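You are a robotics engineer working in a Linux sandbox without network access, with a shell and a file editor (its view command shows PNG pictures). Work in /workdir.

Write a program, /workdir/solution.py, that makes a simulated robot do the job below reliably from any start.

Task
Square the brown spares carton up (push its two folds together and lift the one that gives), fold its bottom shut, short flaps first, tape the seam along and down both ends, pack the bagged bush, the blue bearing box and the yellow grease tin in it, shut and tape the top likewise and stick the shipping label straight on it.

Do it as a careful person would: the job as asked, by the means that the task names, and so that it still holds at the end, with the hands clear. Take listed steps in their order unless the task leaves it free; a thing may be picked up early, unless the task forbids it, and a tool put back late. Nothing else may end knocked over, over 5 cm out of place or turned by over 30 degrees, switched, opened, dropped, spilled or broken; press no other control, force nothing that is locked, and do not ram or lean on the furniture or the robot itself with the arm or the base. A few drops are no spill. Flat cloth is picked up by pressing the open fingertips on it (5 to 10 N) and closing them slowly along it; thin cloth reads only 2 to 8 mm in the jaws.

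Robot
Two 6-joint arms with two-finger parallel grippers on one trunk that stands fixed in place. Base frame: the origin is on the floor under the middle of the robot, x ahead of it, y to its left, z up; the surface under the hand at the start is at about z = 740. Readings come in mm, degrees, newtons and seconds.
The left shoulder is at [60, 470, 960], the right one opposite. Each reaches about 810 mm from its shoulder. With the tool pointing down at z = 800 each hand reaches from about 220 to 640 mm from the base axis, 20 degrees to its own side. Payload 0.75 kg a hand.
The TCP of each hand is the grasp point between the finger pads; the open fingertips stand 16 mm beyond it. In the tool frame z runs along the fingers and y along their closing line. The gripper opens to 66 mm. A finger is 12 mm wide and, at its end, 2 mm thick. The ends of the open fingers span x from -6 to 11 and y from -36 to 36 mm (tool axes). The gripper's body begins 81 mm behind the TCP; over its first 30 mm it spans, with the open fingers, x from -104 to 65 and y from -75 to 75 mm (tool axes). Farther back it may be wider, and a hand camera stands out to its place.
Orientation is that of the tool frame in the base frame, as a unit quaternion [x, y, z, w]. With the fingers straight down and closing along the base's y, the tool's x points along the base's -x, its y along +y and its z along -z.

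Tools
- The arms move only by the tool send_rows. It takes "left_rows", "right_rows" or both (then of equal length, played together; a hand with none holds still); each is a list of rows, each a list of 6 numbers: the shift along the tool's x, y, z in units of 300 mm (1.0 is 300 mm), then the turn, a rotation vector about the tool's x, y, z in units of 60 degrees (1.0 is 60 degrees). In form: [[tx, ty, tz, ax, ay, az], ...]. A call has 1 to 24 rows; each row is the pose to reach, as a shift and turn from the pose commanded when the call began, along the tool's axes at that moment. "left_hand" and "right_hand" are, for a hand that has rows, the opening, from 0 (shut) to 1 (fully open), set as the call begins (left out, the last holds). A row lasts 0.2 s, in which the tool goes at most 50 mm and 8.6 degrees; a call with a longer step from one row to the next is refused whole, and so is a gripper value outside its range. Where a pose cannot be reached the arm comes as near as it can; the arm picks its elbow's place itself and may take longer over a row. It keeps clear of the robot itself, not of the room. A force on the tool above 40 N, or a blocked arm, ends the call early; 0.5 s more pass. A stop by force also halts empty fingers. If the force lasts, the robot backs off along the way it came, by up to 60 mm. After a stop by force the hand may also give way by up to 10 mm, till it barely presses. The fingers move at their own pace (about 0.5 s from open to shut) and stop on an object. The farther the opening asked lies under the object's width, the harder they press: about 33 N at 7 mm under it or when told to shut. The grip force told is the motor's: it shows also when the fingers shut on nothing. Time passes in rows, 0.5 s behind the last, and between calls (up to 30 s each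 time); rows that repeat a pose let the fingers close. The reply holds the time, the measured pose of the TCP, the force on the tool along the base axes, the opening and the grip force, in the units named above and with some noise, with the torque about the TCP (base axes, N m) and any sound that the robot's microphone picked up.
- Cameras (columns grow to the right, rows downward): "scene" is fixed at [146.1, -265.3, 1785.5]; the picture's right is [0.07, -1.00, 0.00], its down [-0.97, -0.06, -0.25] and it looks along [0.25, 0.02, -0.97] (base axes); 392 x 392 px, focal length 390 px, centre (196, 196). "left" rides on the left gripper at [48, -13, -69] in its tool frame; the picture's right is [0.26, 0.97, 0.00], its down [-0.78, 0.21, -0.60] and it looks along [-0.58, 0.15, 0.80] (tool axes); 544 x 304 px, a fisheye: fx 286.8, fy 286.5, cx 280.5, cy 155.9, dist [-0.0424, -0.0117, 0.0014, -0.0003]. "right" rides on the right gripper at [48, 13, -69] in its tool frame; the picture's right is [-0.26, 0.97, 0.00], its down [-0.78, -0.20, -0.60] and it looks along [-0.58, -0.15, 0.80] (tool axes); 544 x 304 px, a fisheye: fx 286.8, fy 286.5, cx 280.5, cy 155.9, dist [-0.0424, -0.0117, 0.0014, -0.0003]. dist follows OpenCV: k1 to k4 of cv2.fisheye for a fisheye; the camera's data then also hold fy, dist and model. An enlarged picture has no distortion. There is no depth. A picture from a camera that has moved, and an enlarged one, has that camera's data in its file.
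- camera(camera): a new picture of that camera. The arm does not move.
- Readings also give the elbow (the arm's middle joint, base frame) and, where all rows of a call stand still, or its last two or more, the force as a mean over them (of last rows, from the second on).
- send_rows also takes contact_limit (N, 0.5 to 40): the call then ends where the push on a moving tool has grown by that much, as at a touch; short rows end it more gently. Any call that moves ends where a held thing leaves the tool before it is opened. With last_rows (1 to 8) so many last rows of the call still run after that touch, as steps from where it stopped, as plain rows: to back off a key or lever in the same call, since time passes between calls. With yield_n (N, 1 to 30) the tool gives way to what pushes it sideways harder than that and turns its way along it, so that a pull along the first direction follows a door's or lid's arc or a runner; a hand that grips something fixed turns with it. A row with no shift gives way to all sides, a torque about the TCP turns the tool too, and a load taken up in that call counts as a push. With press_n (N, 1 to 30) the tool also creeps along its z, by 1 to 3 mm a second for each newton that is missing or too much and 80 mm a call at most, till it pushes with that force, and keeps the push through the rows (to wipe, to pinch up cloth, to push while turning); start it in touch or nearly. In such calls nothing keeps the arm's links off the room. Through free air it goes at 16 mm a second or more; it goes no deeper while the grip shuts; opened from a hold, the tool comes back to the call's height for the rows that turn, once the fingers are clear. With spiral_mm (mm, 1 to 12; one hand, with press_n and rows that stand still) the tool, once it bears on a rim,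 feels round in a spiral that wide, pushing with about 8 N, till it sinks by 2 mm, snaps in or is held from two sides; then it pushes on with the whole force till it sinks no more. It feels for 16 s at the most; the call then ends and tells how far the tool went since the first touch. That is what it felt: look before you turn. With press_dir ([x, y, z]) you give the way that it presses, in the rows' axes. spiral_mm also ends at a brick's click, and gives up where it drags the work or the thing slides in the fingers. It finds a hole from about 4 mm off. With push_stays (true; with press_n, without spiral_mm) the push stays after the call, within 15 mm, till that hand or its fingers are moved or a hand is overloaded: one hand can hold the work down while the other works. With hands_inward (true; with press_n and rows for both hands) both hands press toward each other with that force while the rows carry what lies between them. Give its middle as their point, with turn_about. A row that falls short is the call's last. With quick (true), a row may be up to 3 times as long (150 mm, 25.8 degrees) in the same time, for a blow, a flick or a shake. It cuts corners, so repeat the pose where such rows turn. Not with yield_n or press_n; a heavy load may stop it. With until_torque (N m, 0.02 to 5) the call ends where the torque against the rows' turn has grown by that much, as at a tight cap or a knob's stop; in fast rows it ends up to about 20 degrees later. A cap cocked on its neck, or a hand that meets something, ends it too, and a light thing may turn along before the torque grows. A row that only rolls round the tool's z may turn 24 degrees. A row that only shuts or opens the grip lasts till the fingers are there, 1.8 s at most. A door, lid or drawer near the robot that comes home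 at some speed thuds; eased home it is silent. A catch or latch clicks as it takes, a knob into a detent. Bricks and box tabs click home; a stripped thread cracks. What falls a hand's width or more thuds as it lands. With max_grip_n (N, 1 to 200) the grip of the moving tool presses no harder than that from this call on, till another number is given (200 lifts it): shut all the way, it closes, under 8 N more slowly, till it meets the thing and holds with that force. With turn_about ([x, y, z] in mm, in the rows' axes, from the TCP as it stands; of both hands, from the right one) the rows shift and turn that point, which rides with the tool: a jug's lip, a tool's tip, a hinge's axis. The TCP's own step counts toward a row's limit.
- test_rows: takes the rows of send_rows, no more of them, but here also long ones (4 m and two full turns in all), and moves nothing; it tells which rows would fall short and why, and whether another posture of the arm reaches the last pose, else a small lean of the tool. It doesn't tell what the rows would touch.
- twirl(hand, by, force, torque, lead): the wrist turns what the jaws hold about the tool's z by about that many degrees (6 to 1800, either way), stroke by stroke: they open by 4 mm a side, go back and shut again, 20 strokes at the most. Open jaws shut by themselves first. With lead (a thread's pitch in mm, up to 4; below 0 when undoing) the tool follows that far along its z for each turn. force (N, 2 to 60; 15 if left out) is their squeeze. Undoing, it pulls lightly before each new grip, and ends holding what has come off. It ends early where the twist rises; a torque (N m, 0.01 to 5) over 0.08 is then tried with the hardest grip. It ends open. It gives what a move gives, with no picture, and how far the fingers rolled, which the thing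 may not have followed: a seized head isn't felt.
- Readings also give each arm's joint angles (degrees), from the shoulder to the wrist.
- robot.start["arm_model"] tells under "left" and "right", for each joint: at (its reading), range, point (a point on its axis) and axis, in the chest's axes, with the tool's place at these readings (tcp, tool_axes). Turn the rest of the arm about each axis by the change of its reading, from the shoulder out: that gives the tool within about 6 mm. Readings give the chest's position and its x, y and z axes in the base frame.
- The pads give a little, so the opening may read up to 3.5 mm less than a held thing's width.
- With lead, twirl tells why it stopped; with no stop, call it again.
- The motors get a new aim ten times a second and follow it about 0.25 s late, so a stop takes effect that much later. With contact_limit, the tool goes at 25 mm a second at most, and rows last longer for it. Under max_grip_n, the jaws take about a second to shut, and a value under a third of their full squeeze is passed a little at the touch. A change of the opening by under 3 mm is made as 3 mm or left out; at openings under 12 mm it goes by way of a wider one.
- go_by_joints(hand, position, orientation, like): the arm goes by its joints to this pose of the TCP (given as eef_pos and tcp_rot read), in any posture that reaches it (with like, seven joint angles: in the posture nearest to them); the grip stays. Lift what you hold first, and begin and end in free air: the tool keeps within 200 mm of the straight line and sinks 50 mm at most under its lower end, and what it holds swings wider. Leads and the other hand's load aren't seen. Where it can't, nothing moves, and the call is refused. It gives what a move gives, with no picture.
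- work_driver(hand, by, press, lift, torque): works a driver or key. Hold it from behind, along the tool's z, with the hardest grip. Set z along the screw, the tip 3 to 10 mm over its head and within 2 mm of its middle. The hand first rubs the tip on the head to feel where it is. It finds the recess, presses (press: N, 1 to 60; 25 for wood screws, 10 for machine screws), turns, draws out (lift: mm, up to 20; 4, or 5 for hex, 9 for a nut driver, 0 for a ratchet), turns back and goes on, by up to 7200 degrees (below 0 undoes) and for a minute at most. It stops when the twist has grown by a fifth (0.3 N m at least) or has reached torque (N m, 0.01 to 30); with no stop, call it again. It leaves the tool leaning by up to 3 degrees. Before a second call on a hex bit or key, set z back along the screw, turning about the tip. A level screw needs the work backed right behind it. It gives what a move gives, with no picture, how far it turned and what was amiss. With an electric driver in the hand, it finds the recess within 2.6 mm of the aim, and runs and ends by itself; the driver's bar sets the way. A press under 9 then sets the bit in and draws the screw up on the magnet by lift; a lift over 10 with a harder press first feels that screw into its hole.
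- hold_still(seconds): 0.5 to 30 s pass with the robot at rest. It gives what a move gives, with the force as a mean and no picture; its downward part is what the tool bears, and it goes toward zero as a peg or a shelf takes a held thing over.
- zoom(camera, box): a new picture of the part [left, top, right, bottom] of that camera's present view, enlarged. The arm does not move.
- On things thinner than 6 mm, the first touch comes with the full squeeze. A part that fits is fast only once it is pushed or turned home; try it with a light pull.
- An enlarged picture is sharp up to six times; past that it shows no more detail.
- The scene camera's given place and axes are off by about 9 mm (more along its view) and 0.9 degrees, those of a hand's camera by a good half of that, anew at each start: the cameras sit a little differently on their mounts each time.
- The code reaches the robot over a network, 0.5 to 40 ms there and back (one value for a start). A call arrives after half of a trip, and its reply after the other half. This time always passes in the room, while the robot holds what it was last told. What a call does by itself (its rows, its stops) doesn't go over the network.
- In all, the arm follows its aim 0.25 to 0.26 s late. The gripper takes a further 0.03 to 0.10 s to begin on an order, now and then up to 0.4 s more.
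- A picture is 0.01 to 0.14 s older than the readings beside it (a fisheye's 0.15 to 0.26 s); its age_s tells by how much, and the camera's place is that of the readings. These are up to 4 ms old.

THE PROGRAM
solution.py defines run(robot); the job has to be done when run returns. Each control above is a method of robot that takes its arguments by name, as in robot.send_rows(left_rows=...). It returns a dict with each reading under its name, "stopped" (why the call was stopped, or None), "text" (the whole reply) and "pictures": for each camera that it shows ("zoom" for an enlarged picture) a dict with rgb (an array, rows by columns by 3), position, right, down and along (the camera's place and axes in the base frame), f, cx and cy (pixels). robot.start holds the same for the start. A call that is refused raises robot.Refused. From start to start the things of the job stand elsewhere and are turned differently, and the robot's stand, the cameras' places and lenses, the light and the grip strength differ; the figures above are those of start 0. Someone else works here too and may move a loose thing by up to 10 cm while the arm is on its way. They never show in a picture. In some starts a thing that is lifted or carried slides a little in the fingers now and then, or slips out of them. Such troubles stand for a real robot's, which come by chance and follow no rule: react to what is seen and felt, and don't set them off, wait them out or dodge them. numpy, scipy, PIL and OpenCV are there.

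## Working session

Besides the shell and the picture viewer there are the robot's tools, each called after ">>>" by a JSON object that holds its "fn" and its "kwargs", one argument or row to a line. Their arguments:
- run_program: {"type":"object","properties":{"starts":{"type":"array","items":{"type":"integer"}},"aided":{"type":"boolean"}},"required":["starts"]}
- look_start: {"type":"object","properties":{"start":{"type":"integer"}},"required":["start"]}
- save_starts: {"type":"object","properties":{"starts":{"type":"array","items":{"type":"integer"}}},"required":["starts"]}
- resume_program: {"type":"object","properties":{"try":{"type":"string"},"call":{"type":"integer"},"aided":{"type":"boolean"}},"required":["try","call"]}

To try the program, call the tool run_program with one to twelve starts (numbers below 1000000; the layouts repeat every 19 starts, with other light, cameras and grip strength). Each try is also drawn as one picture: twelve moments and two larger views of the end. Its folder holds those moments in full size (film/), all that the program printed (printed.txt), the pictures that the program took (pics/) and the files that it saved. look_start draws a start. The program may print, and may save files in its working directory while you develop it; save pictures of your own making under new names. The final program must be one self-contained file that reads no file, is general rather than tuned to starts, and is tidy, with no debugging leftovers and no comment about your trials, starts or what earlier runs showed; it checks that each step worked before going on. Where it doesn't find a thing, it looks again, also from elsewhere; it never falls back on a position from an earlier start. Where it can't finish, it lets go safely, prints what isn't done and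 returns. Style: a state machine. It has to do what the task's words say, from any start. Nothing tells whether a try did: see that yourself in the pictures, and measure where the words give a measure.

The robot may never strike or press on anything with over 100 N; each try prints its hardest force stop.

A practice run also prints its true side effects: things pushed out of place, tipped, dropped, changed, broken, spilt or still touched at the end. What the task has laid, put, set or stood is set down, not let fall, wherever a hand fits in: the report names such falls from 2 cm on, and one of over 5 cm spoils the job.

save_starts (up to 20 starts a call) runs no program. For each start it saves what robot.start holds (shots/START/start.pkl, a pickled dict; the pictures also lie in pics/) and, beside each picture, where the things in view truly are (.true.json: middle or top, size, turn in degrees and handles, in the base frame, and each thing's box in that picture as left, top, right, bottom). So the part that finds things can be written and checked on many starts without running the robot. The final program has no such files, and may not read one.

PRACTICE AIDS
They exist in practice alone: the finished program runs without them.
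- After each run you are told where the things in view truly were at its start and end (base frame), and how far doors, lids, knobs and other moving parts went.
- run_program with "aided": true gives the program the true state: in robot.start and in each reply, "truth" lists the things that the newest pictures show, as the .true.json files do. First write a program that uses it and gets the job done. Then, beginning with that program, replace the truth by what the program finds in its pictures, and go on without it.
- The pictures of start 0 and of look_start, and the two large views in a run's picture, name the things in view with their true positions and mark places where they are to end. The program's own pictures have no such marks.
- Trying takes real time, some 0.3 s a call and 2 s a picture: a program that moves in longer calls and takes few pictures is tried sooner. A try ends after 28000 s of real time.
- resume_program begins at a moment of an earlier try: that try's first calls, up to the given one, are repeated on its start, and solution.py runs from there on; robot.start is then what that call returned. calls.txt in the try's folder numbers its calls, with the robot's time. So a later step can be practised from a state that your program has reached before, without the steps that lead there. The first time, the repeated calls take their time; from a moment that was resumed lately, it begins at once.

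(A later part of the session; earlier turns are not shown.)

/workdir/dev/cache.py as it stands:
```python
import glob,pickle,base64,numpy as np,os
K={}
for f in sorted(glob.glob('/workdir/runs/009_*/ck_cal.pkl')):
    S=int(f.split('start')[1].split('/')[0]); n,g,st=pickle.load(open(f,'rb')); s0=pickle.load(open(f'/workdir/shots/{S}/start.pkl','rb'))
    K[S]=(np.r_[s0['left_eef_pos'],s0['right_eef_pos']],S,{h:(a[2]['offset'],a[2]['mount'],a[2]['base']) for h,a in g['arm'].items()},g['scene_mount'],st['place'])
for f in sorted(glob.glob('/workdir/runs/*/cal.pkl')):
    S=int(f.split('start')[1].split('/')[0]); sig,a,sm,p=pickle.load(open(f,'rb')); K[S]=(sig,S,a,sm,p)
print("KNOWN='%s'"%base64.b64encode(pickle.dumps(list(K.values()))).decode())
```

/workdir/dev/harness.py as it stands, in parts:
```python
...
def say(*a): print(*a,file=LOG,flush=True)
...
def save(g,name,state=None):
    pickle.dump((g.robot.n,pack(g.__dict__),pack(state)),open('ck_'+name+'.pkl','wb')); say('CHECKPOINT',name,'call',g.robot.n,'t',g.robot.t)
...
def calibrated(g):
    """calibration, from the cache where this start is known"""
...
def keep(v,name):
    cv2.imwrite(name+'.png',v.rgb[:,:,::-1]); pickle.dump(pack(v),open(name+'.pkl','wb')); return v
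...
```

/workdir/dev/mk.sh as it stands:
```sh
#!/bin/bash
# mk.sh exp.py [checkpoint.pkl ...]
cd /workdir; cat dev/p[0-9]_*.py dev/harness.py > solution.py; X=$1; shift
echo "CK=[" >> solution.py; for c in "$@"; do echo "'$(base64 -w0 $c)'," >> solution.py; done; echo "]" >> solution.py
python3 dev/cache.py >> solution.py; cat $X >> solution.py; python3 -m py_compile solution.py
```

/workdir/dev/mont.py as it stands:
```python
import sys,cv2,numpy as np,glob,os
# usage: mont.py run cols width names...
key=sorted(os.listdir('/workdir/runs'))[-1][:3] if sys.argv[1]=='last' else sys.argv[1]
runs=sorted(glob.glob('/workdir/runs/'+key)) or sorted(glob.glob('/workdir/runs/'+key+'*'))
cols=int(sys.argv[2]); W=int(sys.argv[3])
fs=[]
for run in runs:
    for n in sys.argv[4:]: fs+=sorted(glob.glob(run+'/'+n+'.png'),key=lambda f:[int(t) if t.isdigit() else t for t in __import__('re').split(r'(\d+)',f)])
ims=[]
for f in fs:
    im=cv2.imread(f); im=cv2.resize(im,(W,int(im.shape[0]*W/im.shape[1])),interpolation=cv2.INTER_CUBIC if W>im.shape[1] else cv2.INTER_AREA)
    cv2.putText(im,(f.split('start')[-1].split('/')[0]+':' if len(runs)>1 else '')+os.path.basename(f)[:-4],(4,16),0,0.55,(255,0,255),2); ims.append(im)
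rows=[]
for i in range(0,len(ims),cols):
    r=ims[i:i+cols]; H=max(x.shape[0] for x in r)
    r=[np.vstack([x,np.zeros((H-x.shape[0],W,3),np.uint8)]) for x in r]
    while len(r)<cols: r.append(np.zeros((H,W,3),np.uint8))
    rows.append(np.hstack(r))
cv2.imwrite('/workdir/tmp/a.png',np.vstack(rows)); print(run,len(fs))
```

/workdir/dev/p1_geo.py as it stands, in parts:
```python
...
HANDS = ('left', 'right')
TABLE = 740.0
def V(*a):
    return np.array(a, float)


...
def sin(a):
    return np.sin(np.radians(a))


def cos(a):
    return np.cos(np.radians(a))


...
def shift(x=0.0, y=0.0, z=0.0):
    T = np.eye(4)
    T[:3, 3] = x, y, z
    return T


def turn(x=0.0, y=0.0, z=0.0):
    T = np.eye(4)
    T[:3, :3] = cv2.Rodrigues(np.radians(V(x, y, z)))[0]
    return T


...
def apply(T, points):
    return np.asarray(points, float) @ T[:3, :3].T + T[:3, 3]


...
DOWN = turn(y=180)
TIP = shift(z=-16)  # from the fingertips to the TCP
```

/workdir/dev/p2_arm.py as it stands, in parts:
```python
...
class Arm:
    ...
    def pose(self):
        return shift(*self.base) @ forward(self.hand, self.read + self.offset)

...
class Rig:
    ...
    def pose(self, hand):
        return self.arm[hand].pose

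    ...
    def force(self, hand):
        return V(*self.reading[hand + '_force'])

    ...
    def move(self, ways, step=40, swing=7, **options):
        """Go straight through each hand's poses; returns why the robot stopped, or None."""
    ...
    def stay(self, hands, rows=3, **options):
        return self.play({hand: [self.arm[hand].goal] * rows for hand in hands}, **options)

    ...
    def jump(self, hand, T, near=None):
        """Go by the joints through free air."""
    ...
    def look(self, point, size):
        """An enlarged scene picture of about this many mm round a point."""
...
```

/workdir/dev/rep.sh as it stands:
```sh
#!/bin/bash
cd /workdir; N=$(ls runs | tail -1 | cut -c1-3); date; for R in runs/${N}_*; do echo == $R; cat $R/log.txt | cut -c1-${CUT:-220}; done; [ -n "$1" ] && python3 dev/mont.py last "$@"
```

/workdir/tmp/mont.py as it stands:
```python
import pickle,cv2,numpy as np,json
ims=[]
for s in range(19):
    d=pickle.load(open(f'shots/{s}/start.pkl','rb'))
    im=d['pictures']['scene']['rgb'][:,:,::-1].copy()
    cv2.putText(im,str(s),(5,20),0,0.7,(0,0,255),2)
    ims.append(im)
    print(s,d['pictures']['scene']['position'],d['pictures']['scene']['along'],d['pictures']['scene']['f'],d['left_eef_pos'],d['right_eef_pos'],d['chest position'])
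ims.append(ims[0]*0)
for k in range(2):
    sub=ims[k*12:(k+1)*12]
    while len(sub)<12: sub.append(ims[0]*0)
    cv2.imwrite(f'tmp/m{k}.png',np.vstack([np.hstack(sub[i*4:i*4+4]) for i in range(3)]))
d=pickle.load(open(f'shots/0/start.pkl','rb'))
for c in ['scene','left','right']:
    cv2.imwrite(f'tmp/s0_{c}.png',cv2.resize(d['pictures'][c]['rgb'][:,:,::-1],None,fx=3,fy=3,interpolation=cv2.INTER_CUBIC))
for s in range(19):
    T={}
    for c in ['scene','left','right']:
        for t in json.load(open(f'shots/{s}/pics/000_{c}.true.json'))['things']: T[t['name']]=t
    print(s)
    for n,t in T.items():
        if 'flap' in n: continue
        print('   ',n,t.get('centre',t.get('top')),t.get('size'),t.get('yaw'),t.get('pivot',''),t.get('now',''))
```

>>> {"fn": "run_program", "kwargs": {
  "starts": [13,7],
  "aided": true
}}

```text
start 13: the program ran to its end; ended at 58 s after 47 calls; force stops 0; side effects: none; picture: runs/014_start13/film.png
truly, at the start (base frame, mm): brown spares carton middle [370.0, -145.0, 742.0], turned -90.0 degrees; bagged bush middle [369.0, 117.0, 760.0], turned 138.0 degrees; brown spares carton inside top [325.0, -145.0, 828.0], turned -90.0 degrees; blue bearing box middle [284.0, 238.0, 751.0], turned -159.0 degrees; yellow grease tin middle [261.0, 49.0, 755.0], turned -103.0 degrees; shipping label middle [500.0, 80.0, 815.0], turned -90.0 degrees; label feeder middle [526.0, 80.0, 777.0], turned -90.0 degrees; brown spares carton left bottom flap middle [280.0, -110.0, 749.0], turned to 0.0 degrees (shut 90.0, open 0.0); brown spares carton left wall middle [370.0, -110.0, 749.0], turned to 2.0 degrees (shut 90.0, open 0.0); brown spares carton front bottom flap middle [276.0, -145.0, 742.0], turned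 to 0.0 degrees (shut 90.0, open 0.0); brown spares carton left top flap middle [460.0, -110.0, 749.0], turned to 0.0 degrees (shut 90.0, open 0.0); brown spares carton back bottom flap middle [276.0, -315.0, 752.0], turned to 0.0 degrees (shut 90.0, open 0.0); brown spares carton back wall middle [370.0, -315.0, 752.0], turned to 178.0 degrees (shut 90.0, open 0.0); brown spares carton front top flap middle [464.0, -145.0, 742.0], turned to 0.0 degrees (shut 90.0, open 0.0); brown spares carton back top flap middle [464.0, -315.0, 752.0], turned to 0.0 degrees (shut 90.0, open 0.0)
truly, at the end (base frame, mm): brown spares carton middle [370.0, -97.0, 742.0], turned -92.0 degrees; bagged bush middle [369.0, 117.0, 760.0], turned 138.0 degrees; brown spares carton inside top [325.0, -96.0, 829.0], turned -92.0 degrees; blue bearing box middle [284.0, 238.0, 751.0], turned -159.0 degrees; yellow grease tin middle [261.0, 50.0, 755.0], turned -103.0 degrees; shipping label middle [500.0, 80.0, 815.0], turned -90.0 degrees; brown spares carton back wall middle [365.0, -267.0, 752.0], turned to 178.0 degrees (shut 90.0, open 0.0); brown spares carton right bottom flap middle [274.0, -299.0, 745.0], turned to -0.1 degrees (shut 90.0, open 0.0); brown spares carton back top flap middle [459.0, -270.0, 751.0], turned to 0.5 degrees (shut 90.0, open 0.0); brown spares carton back bottom flap middle [271.0, -264.0, 751.0], turned to 0.4 degrees (shut 90.0, open 0.0); red tape gun middle [399.0, -566.0, 769.0], turned 10.0 degrees; label feeder middle [526.0, 80.0, 777.0], turned -90.0 degrees; brown spares carton left wall middle [371.0, -62.0, 749.0], turned to 2.0 degrees (shut 90.0, open 0.0); brown spares carton left bottom flap middle [281.0, -59.0, 748.0], turned to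 0.3 degrees (shut 90.0, open 0.0); brown spares carton left top flap middle [461.0, -65.0, 748.0], turned to 0.4 degrees (shut 90.0, open 0.0); brown spares carton front top flap middle [464.0, -100.0, 742.0], turned to -0.1 degrees (shut 90.0, open 0.0)
truly, parts that move: brown spares carton left bottom flap turns from 90 (shut) to 0 (open) degrees: 0 at the start, 0 to 0.3 on the way, 0.3 at the end; brown spares carton left wall turns from 90 (shut) to 0 (open) degrees: 2 at the start, 2 to 2.1 on the way, 2 at the end; brown spares carton front bottom flap turns from 90 (shut) to 0 (open) degrees: 0 at the start, 0 to 0 on the way, -0 at the end; brown spares carton left top flap turns from 90 (shut) to 0 (open) degrees: 0 at the start, 0 to 0.4 on the way, 0.4 at the end; brown spares carton back bottom flap turns from 90 (shut) to 0 (open) degrees: 0 at the start, 0 to 0.4 on the way, 0.4 at the end; brown spares carton back wall turns from 90 (shut) to 0 (open) degrees: 178 at the start, 177.9 to 178 on the way, 178 at the end; brown spares carton front top flap turns from 90 (shut) to 0 (open) degrees: 0 at the start, -0.1 to 0 on the way, -0.1 at the end; brown spares carton back top flap turns from 90 (shut) to 0 (open) degrees: 0 at the start, 0 to 0.5 on the way, 0.5 at the end

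start 7: the program ran to its end; ended at 56 s after 49 calls; force stops 0; side effects: spares carton left is still touched; spares carton left bottom is still touched; spares gun is still touched; picture: runs/014_start7/film.png
truly, at the start (base frame, mm): brown spares carton middle [420.0, -145.0, 742.0], turned -90.0 degrees; bagged bush middle [479.0, 24.0, 760.0], turned 2.0 degrees; brown spares carton inside top [375.0, -145.0, 828.0], turned -90.0 degrees; blue bearing box middle [333.0, 129.0, 751.0], turned 61.0 degrees; yellow grease tin middle [444.0, 146.0, 755.0], turned 51.0 degrees; shipping label middle [550.0, 80.0, 815.0], turned -90.0 degrees; brown spares carton back bottom flap middle [326.0, -315.0, 752.0], turned to 0.0 degrees (shut 90.0, open 0.0); brown spares carton front bottom flap middle [326.0, -145.0, 742.0], turned to 0.0 degrees (shut 90.0, open 0.0); brown spares carton back wall middle [420.0, -315.0, 752.0], turned to 178.0 degrees (shut 90.0, open 0.0); brown spares carton left bottom flap middle [330.0, -110.0, 749.0], turned to 0.0 degrees (shut 90.0, open 0.0); brown spares carton left wall middle [420.0, -110.0, 749.0], turned to 2.0 degrees (shut 90.0, open 0.0); brown spares carton back top flap middle [514.0, -315.0, 752.0], turned to 0.0 degrees (shut 90.0, open 0.0); brown spares carton front top flap middle [514.0, -145.0, 742.0], turned to 0.0 degrees (shut 90.0, open 0.0); brown spares carton left top flap middle [510.0, -110.0, 749.0], turned to 0.0 degrees (shut 90.0, open 0.0); label feeder middle [576.0, 80.0, 777.0], turned -90.0 degrees; red tape gun middle [449.0, -566.0, 769.0], turned 10.0 degrees
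truly, at the end (base frame, mm): brown spares carton middle [421.0, -146.0, 742.0], turned -90.0 degrees; bagged bush middle [479.0, 24.0, 760.0], turned 2.0 degrees; brown spares carton inside top [376.0, -146.0, 828.0], turned -90.0 degrees; blue bearing box middle [333.0, 129.0, 751.0], turned 61.0 degrees; yellow grease tin middle [444.0, 146.0, 755.0], turned 51.0 degrees; shipping label middle [550.0, 80.0, 815.0], turned -90.0 degrees; red tape gun middle [419.0, -217.0, 989.0], turned 87.0 degrees; brown spares carton left bottom flap middle [331.0, -111.0, 748.0], turned to 0.2 degrees (shut 90.0, open 0.0); brown spares carton left wall middle [421.0, -111.0, 749.0], turned to 2.0 degrees (shut 90.0, open 0.0); brown spares carton front bottom flap middle [327.0, -146.0, 742.0], turned to 0.0 degrees (shut 90.0, open 0.0); brown spares carton left top flap middle [511.0, -111.0, 749.0], turned to 0.0 degrees (shut 90.0, open 0.0); brown spares carton front top flap middle [514.0, -147.0, 742.0], turned to 0.0 degrees (shut 90.0, open 0.0); label feeder middle [576.0, 80.0, 777.0], turned -90.0 degrees; brown spares carton back bottom flap middle [327.0, -316.0, 752.0], turned to 0.0 degrees (shut 90.0, open 0.0); brown spares carton back wall middle [420.0, -316.0, 752.0], turned to 178.0 degrees (shut 90.0, open 0.0); brown spares carton back top flap middle [514.0, -316.0, 752.0], turned to 0.0 degrees (shut 90.0, open 0.0)
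truly, parts that move: brown spares carton back bottom flap turns from 90 (shut) to 0 (open) degrees: 0 at the start, 0 to 0 on the way, 0 at the end; brown spares carton front bottom flap turns from 90 (shut) to 0 (open) degrees: 0 at the start, 0 to 0 on the way, 0 at the end; brown spares carton back wall turns from 90 (shut) to 0 (open) degrees: 178 at the start, 178 to 178 on the way, 178 at the end; brown spares carton left bottom flap turns from 90 (shut) to 0 (open) degrees: 0 at the start, 0 to 0.2 on the way, 0.2 at the end; brown spares carton left wall turns from 90 (shut) to 0 (open) degrees: 2 at the start, 2 to 2 on the way, 2 at the end; brown spares carton back top flap turns from 90 (shut) to 0 (open) degrees: 0 at the start, 0 to 0 on the way, 0 at the end; brown spares carton front top flap turns from 90 (shut) to 0 (open) degrees: 0 at the start, 0 to 0 on the way, 0 at the end; brown spares carton left top flap turns from 90 (shut) to 0 (open) degrees: 0 at the start, 0 to 0 on the way, 0 at the end
```

```bash
cd /workdir && dev/rep.sh; python3 dev/mont.py 014_start7 4 480 'h?'
```

```text
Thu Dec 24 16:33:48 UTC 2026
== runs/014_start13
   down [ -0.6 126.4   4.1] [  -1.  -303.1    5.8] [-1.  2.  2.] [ 1. -0.  1.] 59.9
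   contact [ -0.2 126.    3.7] [  -3.5 -282.7    3.4] [-1.  3.  7.] [ 0. -2.  1.] 60.2
   lifted [  1.  126.5   4. ] [  -0.6 -276.8   67.6] [-1.  7.  4.] [-0. -5. -2.] 60.8 ((2.0, [371.0, -100.0, 763.0]), (178.0, [371.0, -302.0, 797.0]))
   12 [  0.  125.2   3.5] [  -0.5 -276.4   68.7] [ 1. 11.  8.] [ 1. -9.  0.] 61.6
   15 [  0.5 125.2   3.5] [  -0.  -276.    68.7] [-1. 13.  6.] [ -0. -12.   1.] 61.9
   18 [  0.5 125.2   3.5] [   0.4 -276.    68.7] [-2. 18.  4.] [  0. -14.   2.] 62.2
   21 [  1.3 124.6   4.1] [   0.3 -276.    68.7] [ 1. 17.  5.] [ -1. -17.   1.] 62.7
   24 [  1.6 124.4   4.2] [   1.3 -275.7   69.1] [-2. 23.  5.] [  0. -19.   2.] 63.3
   27 [  1.5 124.2   4.2] [   1.2 -275.7   69.1] [-2. 25.  5.] [ -0. -22.   3.] 63.8
   27 [  1.2 126.    3.1] [   1.6 -275.7   69.4] [ 1.  7. 10.] [  0. -14.   0.] 62.4 ((2.0, [372.0, -101.0, 763.0]), (178.0, [373.0, -303.0, 798.0]))
   45 [  9.3 137.3   3.2] [   3.9 -238.8  103.9] [-2. 11. -4.] [ -2. -10.   4.] 61.0 ((2.0, [379.0, -86.0, 775.0]), (178.0, [379.0, -281.0, 840.0]))
   shifted [ 0.4 25.3 15.6] [  -1.4 -324.4  103.9] [-3.  5.  2.] [-3. -1. -1.] 60.2 ((2.1, [374.0, -182.0, 776.0]), (177.9, [375.0, -375.0, 847.0]))
   80 [ 3.2 23.4 17. ] [   6.6 -258.1  149.6] [-3.  9.  7.] [ -3. -14.   6.] 61.3 ((2.0, [377.0, -174.0, 792.0]), (178.0, [378.0, -347.0, 902.0]))
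   alone [ -0.6 226.2 248.1] [   0.9 -237.5  148.4] [-1. -1. -2.] [ 0. -0. -0.] 60.2 ((2.0, [374.0, -122.0, 786.0]), (178.0, [375.0, -303.0, 882.0]))
CHECKPOINT alone call 26 t 32.2
   110 [  0.  227.5 249.6] [  -2.  -168.8  132.7] [ 0. -0. -2.] [-2. -2. -0.] 60.2 ((2.0, [372.0, -51.0, 784.0]), (178.0, [366.0, -235.0, 873.0]))
   back [  0.  227.5 251. ] [  -2.7 -239.7  144.9] [ 0. -1. -1.] [ 3.  0. -0.] 60.2 ((2.0, [371.0, -62.0, 749.0]), (178.0, [365.0, -267.0, 752.0]))
   130 [  0.2 227.2 252.5] [  -2.4 -124.9  110.7] [ 0. -0. -1.] [-1. -2.  1.] 60.2 ((2.0, [371.0, -62.0, 749.0]), (178.0, [365.0, -267.0, 752.0]))
   back [  0.2 227.2 252.5] [  -4.6 -239.   142.8] [ 0.  0. -1.] [ 1. -1. -1.] 60.2 ((2.0, [371.0, -62.0, 749.0]), (178.0, [365.0, -267.0, 752.0]))
   rel [  0.2 227.3 253.3] [  -1.1 -265.7  159.6] [ 0. -1. -1.] [ 0.  0. -3.] 60.2 ((2.0, [371.0, -62.0, 749.0]), (178.0, [365.0, -267.0, 752.0]))
   150 [  0.1 226.8 254.8] [ -3.3 -96.9  73.2] [ 1. -1. -1.] [-3. -1. -0.] 60.2 ((2.0, [371.0, -62.0, 749.0]), (178.0, [365.0, -267.0, 752.0]))
   back [ -0.1 227.1 254.7] [  -3.7 -239.   143. ] [ 2. -2.  0.] [ 2. -0. -1.] 60.2 ((2.0, [371.0, -62.0, 749.0]), (178.0, [365.0, -267.0, 752.0]))
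   rel [ -0.1 227.1 254.7] [  -1.4 -268.1  158.1] [ 0.  0. -0.] [ 1. -0. -2.] 60.2 ((2.0, [371.0, -62.0, 749.0]), (178.0, [365.0, -267.0, 752.0]))
== runs/014_start7
#6 at r p [ 406 -593  763] e [ 1.  -1.4 -0.2] [-0.1  0.2 -0.1] F [-1  1  2] w 50.0 q [ -31   24  137  111   24 -150]
#7 shut r p [ 408 -593  764] e [ 3.3 -1.8  0.7] [-0.2 -0.1 -0.1] F [-1  0  1] w 21.9 q [ -31   24  137  112   24 -150]
   TRUTH  carton@[ 420 -145  742] y-90.0 t0 bbf=0 btf=0 bw=178 red tape gun@[ 450 -567  769] y10.0 t0
#9 lift r p [ 402 -590  958] e [-2.8  1.1 -5.3] [-0.3  0.7  0.6] F [ 0  0 -6] w 21.9 q [-31 -10 128  36  41 -67]
   TRUTH  carton@[ 420 -145  742] y-90.0 t0 bbf=0 btf=0 bw=178 rbf=-0 rtf=-0 rw=2 red tape gun@[ 444 -563  961] y11.0 t3
# 16 (420, -330, 880) 0 roller [ 417.3 -330.4  873. ] F [-1.8 -1.8 -4.5] T [0.12, -0.01, -0.04] w 21.9
   TRUTH  carton@[ 420 -146  742] y-90.0 t0 bbf=0 bw=178 fbf=0 ftf=-0 lbf=0 ltf=0 lw=2 rbf=-0 red tape gun@[ 421 -379 1018] y6.0 t91
{'name': 'red tape gun', 'centre': [421.0, -379.0, 1018.0], 'size': [307.0, 125.0, 58.0], 'yaw': 6.0, 'tilt': 91, 'foot_top_z': [863.0, 1172.0], 'handles': [[419.0, -362.0, 1111.0]]}
CHECKPOINT held call 17 t 28.5
# 19 (420, -330, 785) 0 roller [ 415.4 -328.4  781.2] F [-0.8 -0.2 -3.7] T [0.05, 0.0, -0.09] w 21.9
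# 21 (420, -330, 775) 0 roller [ 415.6 -327.9  770.9] F [-0.7 -1.  -2.6] T [0.09, 0.02, -0.05] w 21.9
# 23 (420, -330, 770) 0 roller [ 414.8 -328.   765.3] F [-0.1  0.1 -2.6] T [0.07, -0.02, -0.05] w 21.9
# 25 (420, -330, 766) 0 roller [ 415.3 -326.8  762.5] F [-0.7 -0.6  0. ] T [0.14, 0.03, -0.05] w 21.9
# 27 (420, -330, 762) 0 roller [ 419.9 -323.5  762.3] F [ 0.3 -0.7  3.5] T [0.36, 0.16, 0.04] w 21.9
# 29 (420, -330, 759) 0 roller [ 421.4 -324.6  761.2] F [-0.1  0.   5.5] T [0.33, 0.16, 0.04] w 21.9
   TRUTH  carton@[ 421 -146  742] y-90.0 t0 btf=0 bw=178 fbf=0 ftf=0 lbf=0 ltf=0 lw=2 rtf=-0 rw=2 red tape gun@[ 423 -375  905] y44.0 t92
# 32 (420, -290, 759) 0 roller [ 423.4 -287.8  761.4] F [-1.1 -1.8  3.4] T [0.22, 0.18, 0.1] w 21.9
   TRUTH  carton@[ 421 -146  742] y-90.0 t0 bbf=0 btf=0 bw=178 fbf=0 ftf=0 lbf=0 ltf=0 lw=2 rw=2 red tape gun@[ 423 -337  906] y43.0 t91
# 35 (420, -220, 759) 0 roller [ 422.5 -216.4  761.6] F [-1.2 -2.4  2.7] T [0.25, 0.19, 0.1] w 21.9
   TRUTH  carton@[ 421 -146  742] y-90.0 t0 bbf=0 btf=0 bw=178 fbf=0 ftf=0 lbf=0 ltf=0 lw=2 rw=2 red tape gun@[ 422 -266  905] y54.0 t91
# 38 (420, -170, 759) 0 roller [ 421.8 -166.5  760.7] F [-1.4 -1.6  1.8] T [0.22, 0.16, 0.08] w 21.9
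CHECKPOINT laid call 40 t 49.9
# 42 (420, -170, 800) 0 roller [ 416.1 -167.5  795.4] F [ 0.6  0.8 -6.2] T [0.08, -0.02, 0.08] w 21.9
# 46 (420, -170, 850) 0 roller [ 416.4 -167.7  844.4] F [ 1.3  0.  -5.5] T [0.12, -0.03, 0.08] w 21.9
   TRUTH  carton@[ 421 -146  742] y-90.0 t0 bbf=0 bw=178 fbf=0 ftf=0 lbf=0 ltf=0 lw=2 rbf=-0 red tape gun@[ 419 -217  989] y87.0 t90
2.54 times; it has an f, cx and cy of its own
/workdir/runs/014_start7 8
```

View /workdir/tmp/a.png

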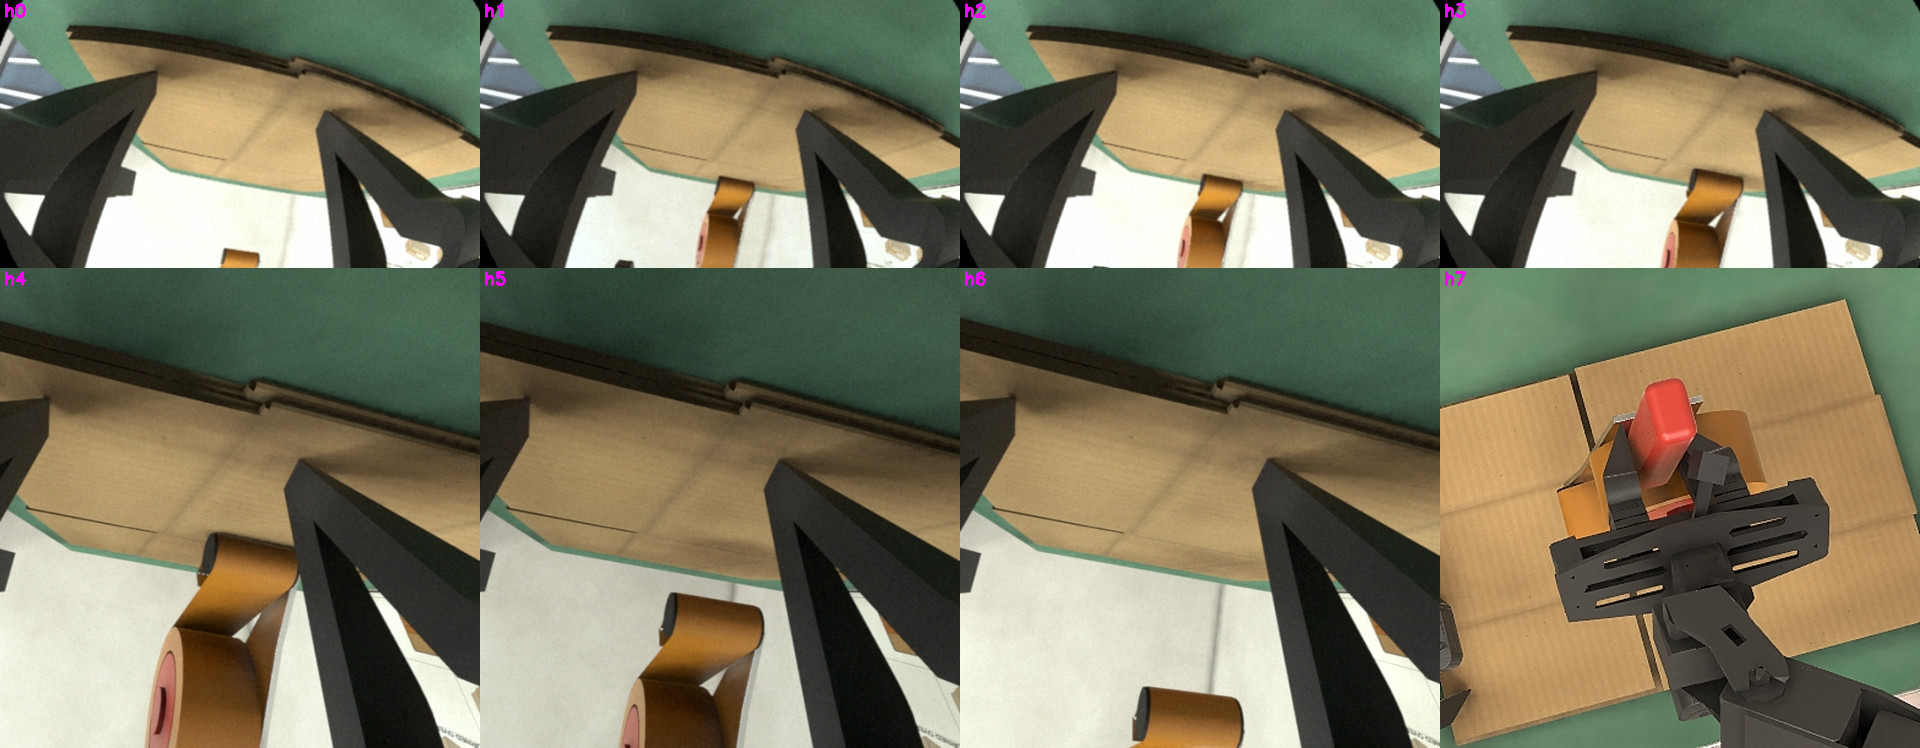

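```bash
cd /workdir && cat > dev/e5.py <<'E'
def phi(g,F,name=None):
    v=g.look(F[:3,3]+V(0,-40,60),560); t={t['name']:t for t in g.robot.fresh}
    if name: keep(v,name)
    l=t.get('brown spares carton left wall'); b=t.get('brown spares carton back wall'); c=t.get('brown spares carton')
    return (l and l['now'], b and (round(180-b['now'],1),b['centre']))
def square(g,F):
    def L(y,z,a): return F@shift(0,y,z)@turn(x=-a)@turn(z=-90)@DOWN@shift(x=2)@TIP
    def R(y,z,a): return F@shift(0,y,z)@turn(x=a)@turn(z=90)@DOWN@shift(x=5,z=11)@shift(z=-11)@shift(z=11)@TIP@shift(z=0)
    CON=V(-5.4,0,5)   # contact on the right finger
    def R(y,z,a): return F@shift(0,y,z)@turn(x=a)@turn(z=90)@DOWN@shift(*-CON)
    def corner(h): return apply(inv(F)@g.pose(h),V(-2,0,16) if h=='left' else CON)
    def st(tag,*a): say('  ',tag,corner('left'),corner('right'),g.force('left').round(),g.force('right').round(),*a)
    g.jump('left',L(140,150,20)); g.jump('right',R(-310,150,0))
    g.move({'left':L(130,30,22),'right':R(-302,40,0)},grip={'left':36,'right':36})
    yA=120; aL=30; zr=14
    g.move({'left':L(yA+5,10*sin(aL)+10,aL),'right':R(yA-422,20,0)})
    g.move({'left':L(yA+5,10*sin(aL)-2,aL),'right':R(yA-422,zr,0)},step=4); zl=corner('left')[2]; st('down')
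    g.move({'left':L(yA+5,zl-1,aL),'right':R(yA-397,zr,0)},step=4,push={'left':V(0,0,-6)}); st('contact')
    yA=corner('left')[1]; yC=corner('right')[1]
    g.move({'left':[L(yA,zl-1,aL)]*4,'right':R(yC,zr,0)},push={'left':V(0,-8,-6),'right':V(0,8,0)})
    g.move({'left':L(yA,zl-1,aL),'right':R(yC+3,zr+60,0)},step=6); st('lifted')
    for Fq in (10,12,15,18,21,24,27):
        g.stay(HANDS,2,push={'left':V(0,-Fq,-6),'right':V(0,Fq,-Fq*0.15)}); st(Fq)
        if corner('left')[1]-corner('right')[1]<yA-yC-11: break
    else: return
    def arc(p,d=0): return R(yC-d+170*(1-cos(p)),170*sin(p)+7.4,np.interp(p,[40,80,110,150],[0,-25,-25,-45]))
    g.move({'left':[L(yA,zl-1,aL)]*2,'right':arc(25)},push={'left':V(0,-5,-6),'right':V(0,5,-1)}); st('25',phi(g,F,'a25'))
    g.move({'left':L(yA,zl+2,aL),'right':[arc(p) for p in np.linspace(25,45,4)[1:]]},step=15,push={'left':V(0,-2,0),'right':V(0,2,0)}); st(45,phi(g,F,'a45'))
    d=100
    g.move({'left':L(yA-d,zl+4,35),'right':arc(45,d)},step=12); st('shifted',phi(g,F,'a46'))
    g.move({'left':L(yA-d,zl+4,35),'right':[arc(p,d) for p in np.linspace(45,80,6)[1:]]},step=15,push={'left':V(0,-3,0),'right':V(0,3,0)}); st(80,phi(g,F,'a80'))
    g.stay(HANDS,push={'right':V(0,3,-7)})
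    g.move({'left':[L(yA-d+60,60,35),L(yA+100,250,10)]},push={'left':V(0,0,0)},step=20); st('alone',phi(g,F,'a81'))
    save(g,'alone',dict(F=F,yC=yC,d=d))
    for p1 in ((110,130,150) if g.S==13 else (135,)):
        g.move({'right':[arc(p,d) for p in np.linspace(80,100,4)]},step=15,push={'right':V(0,3,-6)})
        g.move({'right':[arc(p,d) for p in np.linspace(100,p1,7)[1:]]},step=15,push={'right':V(0,2,-3)}); st(p1,phi(g,F,f'b{p1}'))
        g.move({'right':[arc(p,d) for p in np.linspace(p1,80,8)[1:]]},step=15,push={'right':V(0,2,-3)}); st('back',phi(g,F,f'b{p1+1}'))
        if p1>120:
            g.move({'right':[shift(0,-25,5)@arc(80,d)]},step=15,push={'right':V(0,0,0)}); st('rel',phi(g,F,f'b{p1+2}'))
            if p1<135: g.move({'right':[arc(80,d)]},step=10)
    g.robot.hold_still(seconds=10); st('later',phi(g,F,'b200'))
    save(g,'sq',dict(F=F,yC=yC,d=d))
def main(g,st):
    x,y,yaw=calibrated(g); F=shift(x,y,TABLE)@turn(z=yaw)
    square(g,F)
E
dev/mk.sh dev/e5.py
```

```text
(no output)
```

>>> {"fn": "run_program", "kwargs": {
  "starts": [13,7],
  "aided": true
}}

```text
start 13: the program ran to its end; ended at 68 s after 46 calls; force stops 1, the hardest at 45 N; side effects: none; picture: runs/015_start13/film.png
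truly, at the start (base frame, mm): brown spares carton middle [370.0, -145.0, 742.0], turned -90.0 degrees; bagged bush middle [369.0, 117.0, 760.0], turned 138.0 degrees; brown spares carton inside top [325.0, -145.0, 828.0], turned -90.0 degrees; blue bearing box middle [284.0, 238.0, 751.0], turned -159.0 degrees; yellow grease tin middle [261.0, 49.0, 755.0], turned -103.0 degrees; shipping label middle [500.0, 80.0, 815.0], turned -90.0 degrees; label feeder middle [526.0, 80.0, 777.0], turned -90.0 degrees; brown spares carton left bottom flap middle [280.0, -110.0, 749.0], turned to 0.0 degrees (shut 90.0, open 0.0); brown spares carton left wall middle [370.0, -110.0, 749.0], turned to 2.0 degrees (shut 90.0, open 0.0); brown spares carton front bottom flap middle [276.0, -145.0, 742.0], turned to 0.0 degrees (shut 90.0, open 0.0); brown spares carton left top flap middle [460.0, -110.0, 749.0], turned to 0.0 degrees (shut 90.0, open 0.0); brown spares carton back bottom flap middle [276.0, -315.0, 752.0], turned to 0.0 degrees (shut 90.0, open 0.0); brown spares carton back wall middle [370.0, -315.0, 752.0], turned to 178.0 degrees (shut 90.0, open 0.0); brown spares carton front top flap middle [464.0, -145.0, 742.0], turned to 0.0 degrees (shut 90.0, open 0.0); brown spares carton back top flap middle [464.0, -315.0, 752.0], turned to 0.0 degrees (shut 90.0, open 0.0)
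truly, at the end (base frame, mm): brown spares carton middle [376.0, -96.0, 742.0], turned -92.0 degrees; bagged bush middle [369.0, 117.0, 760.0], turned 138.0 degrees; brown spares carton inside top [331.0, -94.0, 828.0], turned -92.0 degrees; blue bearing box middle [284.0, 238.0, 751.0], turned -159.0 degrees; yellow grease tin middle [261.0, 51.0, 755.0], turned -103.0 degrees; shipping label middle [500.0, 80.0, 815.0], turned -90.0 degrees; brown spares carton right wall middle [370.0, -291.0, 783.0], turned to 29.0 degrees (shut 90.0, open 0.0); brown spares carton back wall middle [371.0, -244.0, 828.0], turned to 151.0 degrees (shut 90.0, open 0.0); brown spares carton right top flap middle [460.0, -293.0, 783.0], turned to -0.0 degrees (shut 90.0, open 0.0); brown spares carton right bottom flap middle [280.0, -288.0, 783.0], turned to -0.0 degrees (shut 90.0, open 0.0); brown spares carton back top flap middle [465.0, -247.0, 828.0], turned to 0.0 degrees (shut 90.0, open 0.0); red tape gun middle [399.0, -566.0, 769.0], turned 10.0 degrees; brown spares carton back bottom flap middle [278.0, -241.0, 828.0], turned to 0.0 degrees (shut 90.0, open 0.0); brown spares carton left wall middle [377.0, -49.0, 787.0], turned to 29.0 degrees (shut 90.0, open 0.0); brown spares carton left bottom flap middle [287.0, -46.0, 787.0], turned to 0.1 degrees (shut 90.0, open 0.0); brown spares carton left top flap middle [467.0, -52.0, 786.0], turned to 1.5 degrees (shut 90.0, open 0.0)
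truly, parts that move: brown spares carton left bottom flap turns from 90 (shut) to 0 (open) degrees: 0 at the start, 0 to 0.1 on the way, 0.1 at the end; brown spares carton left wall turns from 90 (shut) to 0 (open) degrees: 2 at the start, 2 to 110.7 on the way, 29 at the end; brown spares carton front bottom flap turns from 90 (shut) to 0 (open) degrees: 0 at the start, 0 to 0.1 on the way, 0.1 at the end; brown spares carton left top flap turns from 90 (shut) to 0 (open) degrees: 0 at the start, 0 to 4.7 on the way, 1.5 at the end; brown spares carton back bottom flap turns from 90 (shut) to 0 (open) degrees: 0 at the start, 0 to 0 on the way, 0 at the end; brown spares carton back wall turns from 90 (shut) to 0 (open) degrees: 178 at the start, 69.3 to 178 on the way, 151 at the end; brown spares carton front top flap turns from 90 (shut) to 0 (open) degrees: 0 at the start, 0 to 0.6 on the way, -0 at the end; brown spares carton back top flap turns from 90 (shut) to 0 (open) degrees: 0 at the start, 0 to 0 on the way, 0 at the end

start 7: the program ran to its end; ended at 22 s after 17 calls; force stops 0; side effects: spares carton back is still touched; spares label is still touched; spares carton left is still touched; picture: runs/015_start7/film.png
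truly, at the start (base frame, mm): brown spares carton middle [420.0, -145.0, 742.0], turned -90.0 degrees; bagged bush middle [479.0, 24.0, 760.0], turned 2.0 degrees; brown spares carton inside top [375.0, -145.0, 828.0], turned -90.0 degrees; blue bearing box middle [333.0, 129.0, 751.0], turned 61.0 degrees; yellow grease tin middle [444.0, 146.0, 755.0], turned 51.0 degrees; shipping label middle [550.0, 80.0, 815.0], turned -90.0 degrees; brown spares carton back bottom flap middle [326.0, -315.0, 752.0], turned to 0.0 degrees (shut 90.0, open 0.0); brown spares carton front bottom flap middle [326.0, -145.0, 742.0], turned to 0.0 degrees (shut 90.0, open 0.0); brown spares carton back wall middle [420.0, -315.0, 752.0], turned to 178.0 degrees (shut 90.0, open 0.0); brown spares carton left bottom flap middle [330.0, -110.0, 749.0], turned to 0.0 degrees (shut 90.0, open 0.0); brown spares carton left wall middle [420.0, -110.0, 749.0], turned to 2.0 degrees (shut 90.0, open 0.0); brown spares carton back top flap middle [514.0, -315.0, 752.0], turned to 0.0 degrees (shut 90.0, open 0.0); brown spares carton front top flap middle [514.0, -145.0, 742.0], turned to 0.0 degrees (shut 90.0, open 0.0); brown spares carton left top flap middle [510.0, -110.0, 749.0], turned to 0.0 degrees (shut 90.0, open 0.0); label feeder middle [576.0, 80.0, 777.0], turned -90.0 degrees; red tape gun middle [449.0, -566.0, 769.0], turned 10.0 degrees
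truly, at the end (base frame, mm): brown spares carton middle [422.0, -140.0, 745.0], turned -90.0 degrees; bagged bush middle [483.0, 23.0, 760.0], turned 3.0 degrees; brown spares carton inside top [377.0, -140.0, 832.0], turned -90.0 degrees; blue bearing box middle [333.0, 129.0, 751.0], turned 61.0 degrees; yellow grease tin middle [444.0, 146.0, 755.0], turned 51.0 degrees; shipping label middle [550.0, 80.0, 815.0], turned -90.0 degrees; brown spares carton left wall middle [422.0, -80.0, 807.0], turned to 43.8 degrees (shut 90.0, open 0.0); brown spares carton right wall middle [423.0, -322.0, 805.0], turned to 43.8 degrees (shut 90.0, open 0.0); brown spares carton left bottom flap middle [332.0, -80.0, 808.0], turned to 0.0 degrees (shut 90.0, open 0.0); brown spares carton back wall middle [423.0, -262.0, 867.0], turned to 136.2 degrees (shut 90.0, open 0.0); brown spares carton left top flap middle [511.0, -79.0, 807.0], turned to 0.0 degrees (shut 90.0, open 0.0); brown spares carton right bottom flap middle [333.0, -323.0, 805.0], turned to -0.0 degrees (shut 90.0, open 0.0); brown spares carton right top flap middle [513.0, -321.0, 804.0], turned to -0.0 degrees (shut 90.0, open 0.0); brown spares carton back bottom flap middle [329.0, -263.0, 867.0], turned to 0.0 degrees (shut 90.0, open 0.0); brown spares carton back top flap middle [517.0, -261.0, 866.0], turned to 0.0 degrees (shut 90.0, open 0.0); brown spares carton front bottom flap middle [328.0, -140.0, 746.0], turned to 0.0 degrees (shut 90.0, open 0.0)
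truly, parts that move: brown spares carton back bottom flap turns from 90 (shut) to 0 (open) degrees: 0 at the start, 0 to 0 on the way, 0 at the end; brown spares carton front bottom flap turns from 90 (shut) to 0 (open) degrees: 0 at the start, 0 to 0 on the way, 0 at the end; brown spares carton back wall turns from 90 (shut) to 0 (open) degrees: 178 at the start, 136.2 to 178 on the way, 136.2 at the end; brown spares carton left bottom flap turns from 90 (shut) to 0 (open) degrees: 0 at the start, 0 to 0 on the way, 0 at the end; brown spares carton left wall turns from 90 (shut) to 0 (open) degrees: 2 at the start, 2 to 43.8 on the way, 43.8 at the end; brown spares carton back top flap turns from 90 (shut) to 0 (open) degrees: 0 at the start, 0 to 0 on the way, 0 at the end; brown spares carton front top flap turns from 90 (shut) to 0 (open) degrees: 0 at the start, 0 to 0 on the way, 0 at the end; brown spares carton left top flap turns from 90 (shut) to 0 (open) degrees: 0 at the start, 0 to 0 on the way, 0 at the end
EXC
```

```bash
cd /workdir && dev/rep.sh 8 230 'a*' 'b*'
```

```text
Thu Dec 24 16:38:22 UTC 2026
== runs/015_start13
   down [ -2.5 126.1   4.7] [  -1.9 -301.4   14.1] [-3.  4.  3.] [ 0. -0.  1.]
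   contact [ -1.  125.8   4.7] [  -3.9 -285.4   12. ] [-2.  4. 10.] [-3. -5.  1.]
   lifted [ -1.3 125.3   4.6] [  -0.3 -278.6   76.8] [-1.  6.  5.] [-1. -5. -2.]
   10 [ -1.4 125.2   4.7] [   0.4 -278.7   77.2] [0. 6. 6.] [-1. -6. -1.]
   12 [ -0.9 125.    5.1] [   0.4 -278.8   77.2] [ 1. 10.  3.] [ 0. -8.  0.]
   15 [ -1.  124.2   5.2] [   0.4 -278.8   77.2] [-1. 13.  6.] [  0. -13.   1.]
   18 [ -0.8 123.8   5.5] [   0.4 -278.8   77.2] [ 0. 12.  1.] [ -1. -12.   1.]
   21 [ -6.  120.4   4.8] [   0.4 -273.5   77.6] [-2. 14.  4.] [ -1. -13.   2.]
   25 [ -5.6 120.9   4.8] [   0.5 -272.7   79.7] [-0.  2.  7.] [ 0. -6. -1.] (26.1, (26.1, [373.0, -296.0, 820.0]))
   45 [ -3.8 124.4   5.3] [  -0.8 -238.8  126.5] [ 1.  0. -1.] [ 0. -3. -2.] (44.2, (44.2, [373.0, -262.0, 867.0]))
   shifted [ 2.4 27.9  9.7] [  -0.6 -336.5  128.4] [-3.  6.  0.] [ 2. -3. -1.] (43.8, (43.8, [375.0, -360.0, 869.0]))
   80 [ 0.3 26.8  9.5] [  -0.7 -245.6  173.6] [-2.  4. -2.] [-1. -4.  3.] (82.1, (82.1, [375.0, -268.0, 917.0]))
   alone [  0.5 224.9 249.2] [  -0.  -244.6  173.9] [ 1.  0. -2.] [-1. -4.  9.] (80.2, (80.2, [375.0, -267.0, 913.0]))
CHECKPOINT alone call 24 t 31.6
   110 [  0.4 225.5 251.4] [  -1.9 -156.6  164.7] [ 0. -0. -1.] [-1. -2.  2.] (110.7, (110.7, [375.0, -177.0, 904.0]))
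   back [  0.7 225.2 252. ] [  -0.3 -243.1  172.8] [ 0. -1. -1.] [2. 1. 2.] (80.6, (80.6, [376.0, -264.0, 913.0]))
  STOP #31 stopped in row 9 (right hand): the force on the tool passed its limit at 45 N (the readings are from after the stop); the commanded pose is now the measured one
   130 [  0.7 225.2 252.8] [   0.4 -141.8  166. ] [0. 0. 0.] [-0. -1.  5.] (65.9, (65.9, [373.0, -170.0, 901.0]))
   back [  0.7 225.2 252.8] [  -0.3 -238.2  176.3] [ 0.  0. -0.] [4. 1. 1.] (41.3, (41.3, [374.0, -229.0, 858.0]))
   rel [  0.7 225.2 252.8] [   1.6 -267.4  181.9] [ 1. -1.  0.] [3. 2. 0.] (41.3, (41.3, [374.0, -229.0, 858.0]))
   150 [  0.6 225.3 253.7] [ -1.4 -61.5  97.5] [ 1.  0. -0.] [-4. -4.  1.] (29.5, (29.5, [371.0, -243.0, 829.0]))
   back [  0.6 225.3 253.7] [   0.5 -239.6  173.9] [ 0. -0.  0.] [2. 2. 0.] (29.0, (29.0, [371.0, -244.0, 828.0]))
   rel [  0.6 225.3 253.7] [   1.3 -267.8  181.2] [ 1. -1.  1.] [2. 2. 0.] (29.0, (29.0, [371.0, -244.0, 828.0]))
   later [  0.6 225.3 253.7] [   1.3 -267.8  181.2] [ 1. -1.  1.] [2. 2. 0.] (29.0, (29.0, [371.0, -244.0, 828.0]))
CHECKPOINT sq call 46 t 67.8
== runs/015_start7
   down [ -2.3 125.5   5.3] [  -1.7 -301.3   13.7] [-4.  5.  6.] [0. 0. 1.]
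   contact [ -0.9 124.7   6.1] [  -1.  -284.6   12.7] [-2.  2.  9.] [-3. -4.  0.]
   lifted [ -0.7 124.3   5.4] [  -0.2 -278.8   73.5] [-2.  8.  7.] [-0. -6. -3.]
   10 [ -0.6 124.2   5.8] [   1.1 -278.6   74.5] [-3. 10.  6.] [ 2. -8. -1.]
   12 [  0.2 124.1   5. ] [   1.4 -278.6   75.1] [-1. 11.  7.] [  1. -11.  -0.]
   15 [  1.4 124.1   5.7] [   0.9 -278.9   75.4] [-2. 15.  6.] [  2. -13.   0.]
   18 [  1.4 124.1   5.7] [   0.9 -278.9   75.4] [-1. 16.  6.] [  0. -15.   1.]
   21 [ -0.  121.3   6.3] [   0.3 -271.8   76.1] [-0. 14.  3.] [ -0. -13.   2.]
   25 [ -1.  121.5   5.8] [   0.4 -270.1   80.1] [2. 0. 6.] [-1. -5. -1.] (26.5, (26.5, [423.0, -294.0, 821.0]))
   45 [ -1.1 124.5   6.2] [   0.8 -237.7  127.5] [ 1.  0. -0.] [-0. -3. -1.] (43.8, (43.8, [423.0, -262.0, 867.0]))
Traceback (most recent call last):
  File "solution.py", line 672, in run
    try: main(*begin(robot))
         ~~~~^^^^^^^^^^^^^^^
  File "solution.py", line 730, in main
    square(g,F)
    ~~~~~~^^^^^
  File "solution.py", line 714, in square
    g.move({'left':L(yA-d,zl+4,35),'right':arc(45,d)},step=12); st('shifted',phi(g,F,'a46'))
    ~~~~~~^^^^^^^^^^^^^^^^^^^^^^^^^^^^^^^^^^^^^^^^^^^^^^^^^^^^
  File "solution.py", line 233, in move
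    raise Trouble(f'the {hand} hand cannot reach {T[:3, 3].round()}')
<run_path>.Trouble: the left hand cannot reach [ 422. -111.  761.]

/workdir/runs/015_start7 16
```

```bash
cd /workdir && python3 - <<'E'
s=open('dev/e5.py').read()
s=s.replace("    d=100\n","    d=170\n")
i=s.index("    for p1 in ((110")
s=s[:i]+'''    over(g,F,yC,d,PM)
def over(g,F,yC,d,p1):
    CON=V(-5.4,0,5)
    def R(y,z,a): return F@shift(0,y,z)@turn(x=a)@turn(z=90)@DOWN@shift(*-CON)
    def arc(p,d=0): return R(yC-d+170*(1-cos(p)),170*sin(p)+7.4,np.interp(p,[40,80,110,135,170],[0,-25,-25,-30,-20]))
    def st(tag,*a): say('  ',tag,apply(inv(F)@g.pose('right'),CON),g.force('right').round(),*a)
    g.move({'right':[arc(p,d) for p in np.linspace(80,100,4)]},step=15,push={'right':V(0,3,-7)})
    g.move({'right':[arc(p,d) for p in np.linspace(100,125,4)[1:]]},step=15,push={'right':V(0,2,-4)}); st(125,phi(g,F,'b125'))
    g.move({'right':[arc(p,d) for p in np.linspace(125,p1,7)[1:]]},step=15,push={'right':V(0,1,-3)}); st(p1,phi(g,F,f'b{p1}'))
    for a,b in ((p1,120),(120,100),(100,80),(80,60),(60,40)):
        g.move({'right':[arc(p,d) for p in np.linspace(a,b,5)[1:]]},step=12,push={'right':V(0,1,0)}); st(b,phi(g,F,f'c{b}'))
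    g.robot.hold_still(seconds=10); st('later',phi(g,F,'c0'))
PM=160
def main(g,st):
    import os; say(os.getcwd())
    if st: return over(g,st['F'],st['yC'],st['d'],PM)
    x,y,yaw=calibrated(g); F=shift(x,y,TABLE)@turn(z=yaw)
    square(g,F)
'''
open('dev/e6.py','w').write(s)
E
dev/mk.sh dev/e6.py
```

```text
(no output)
```

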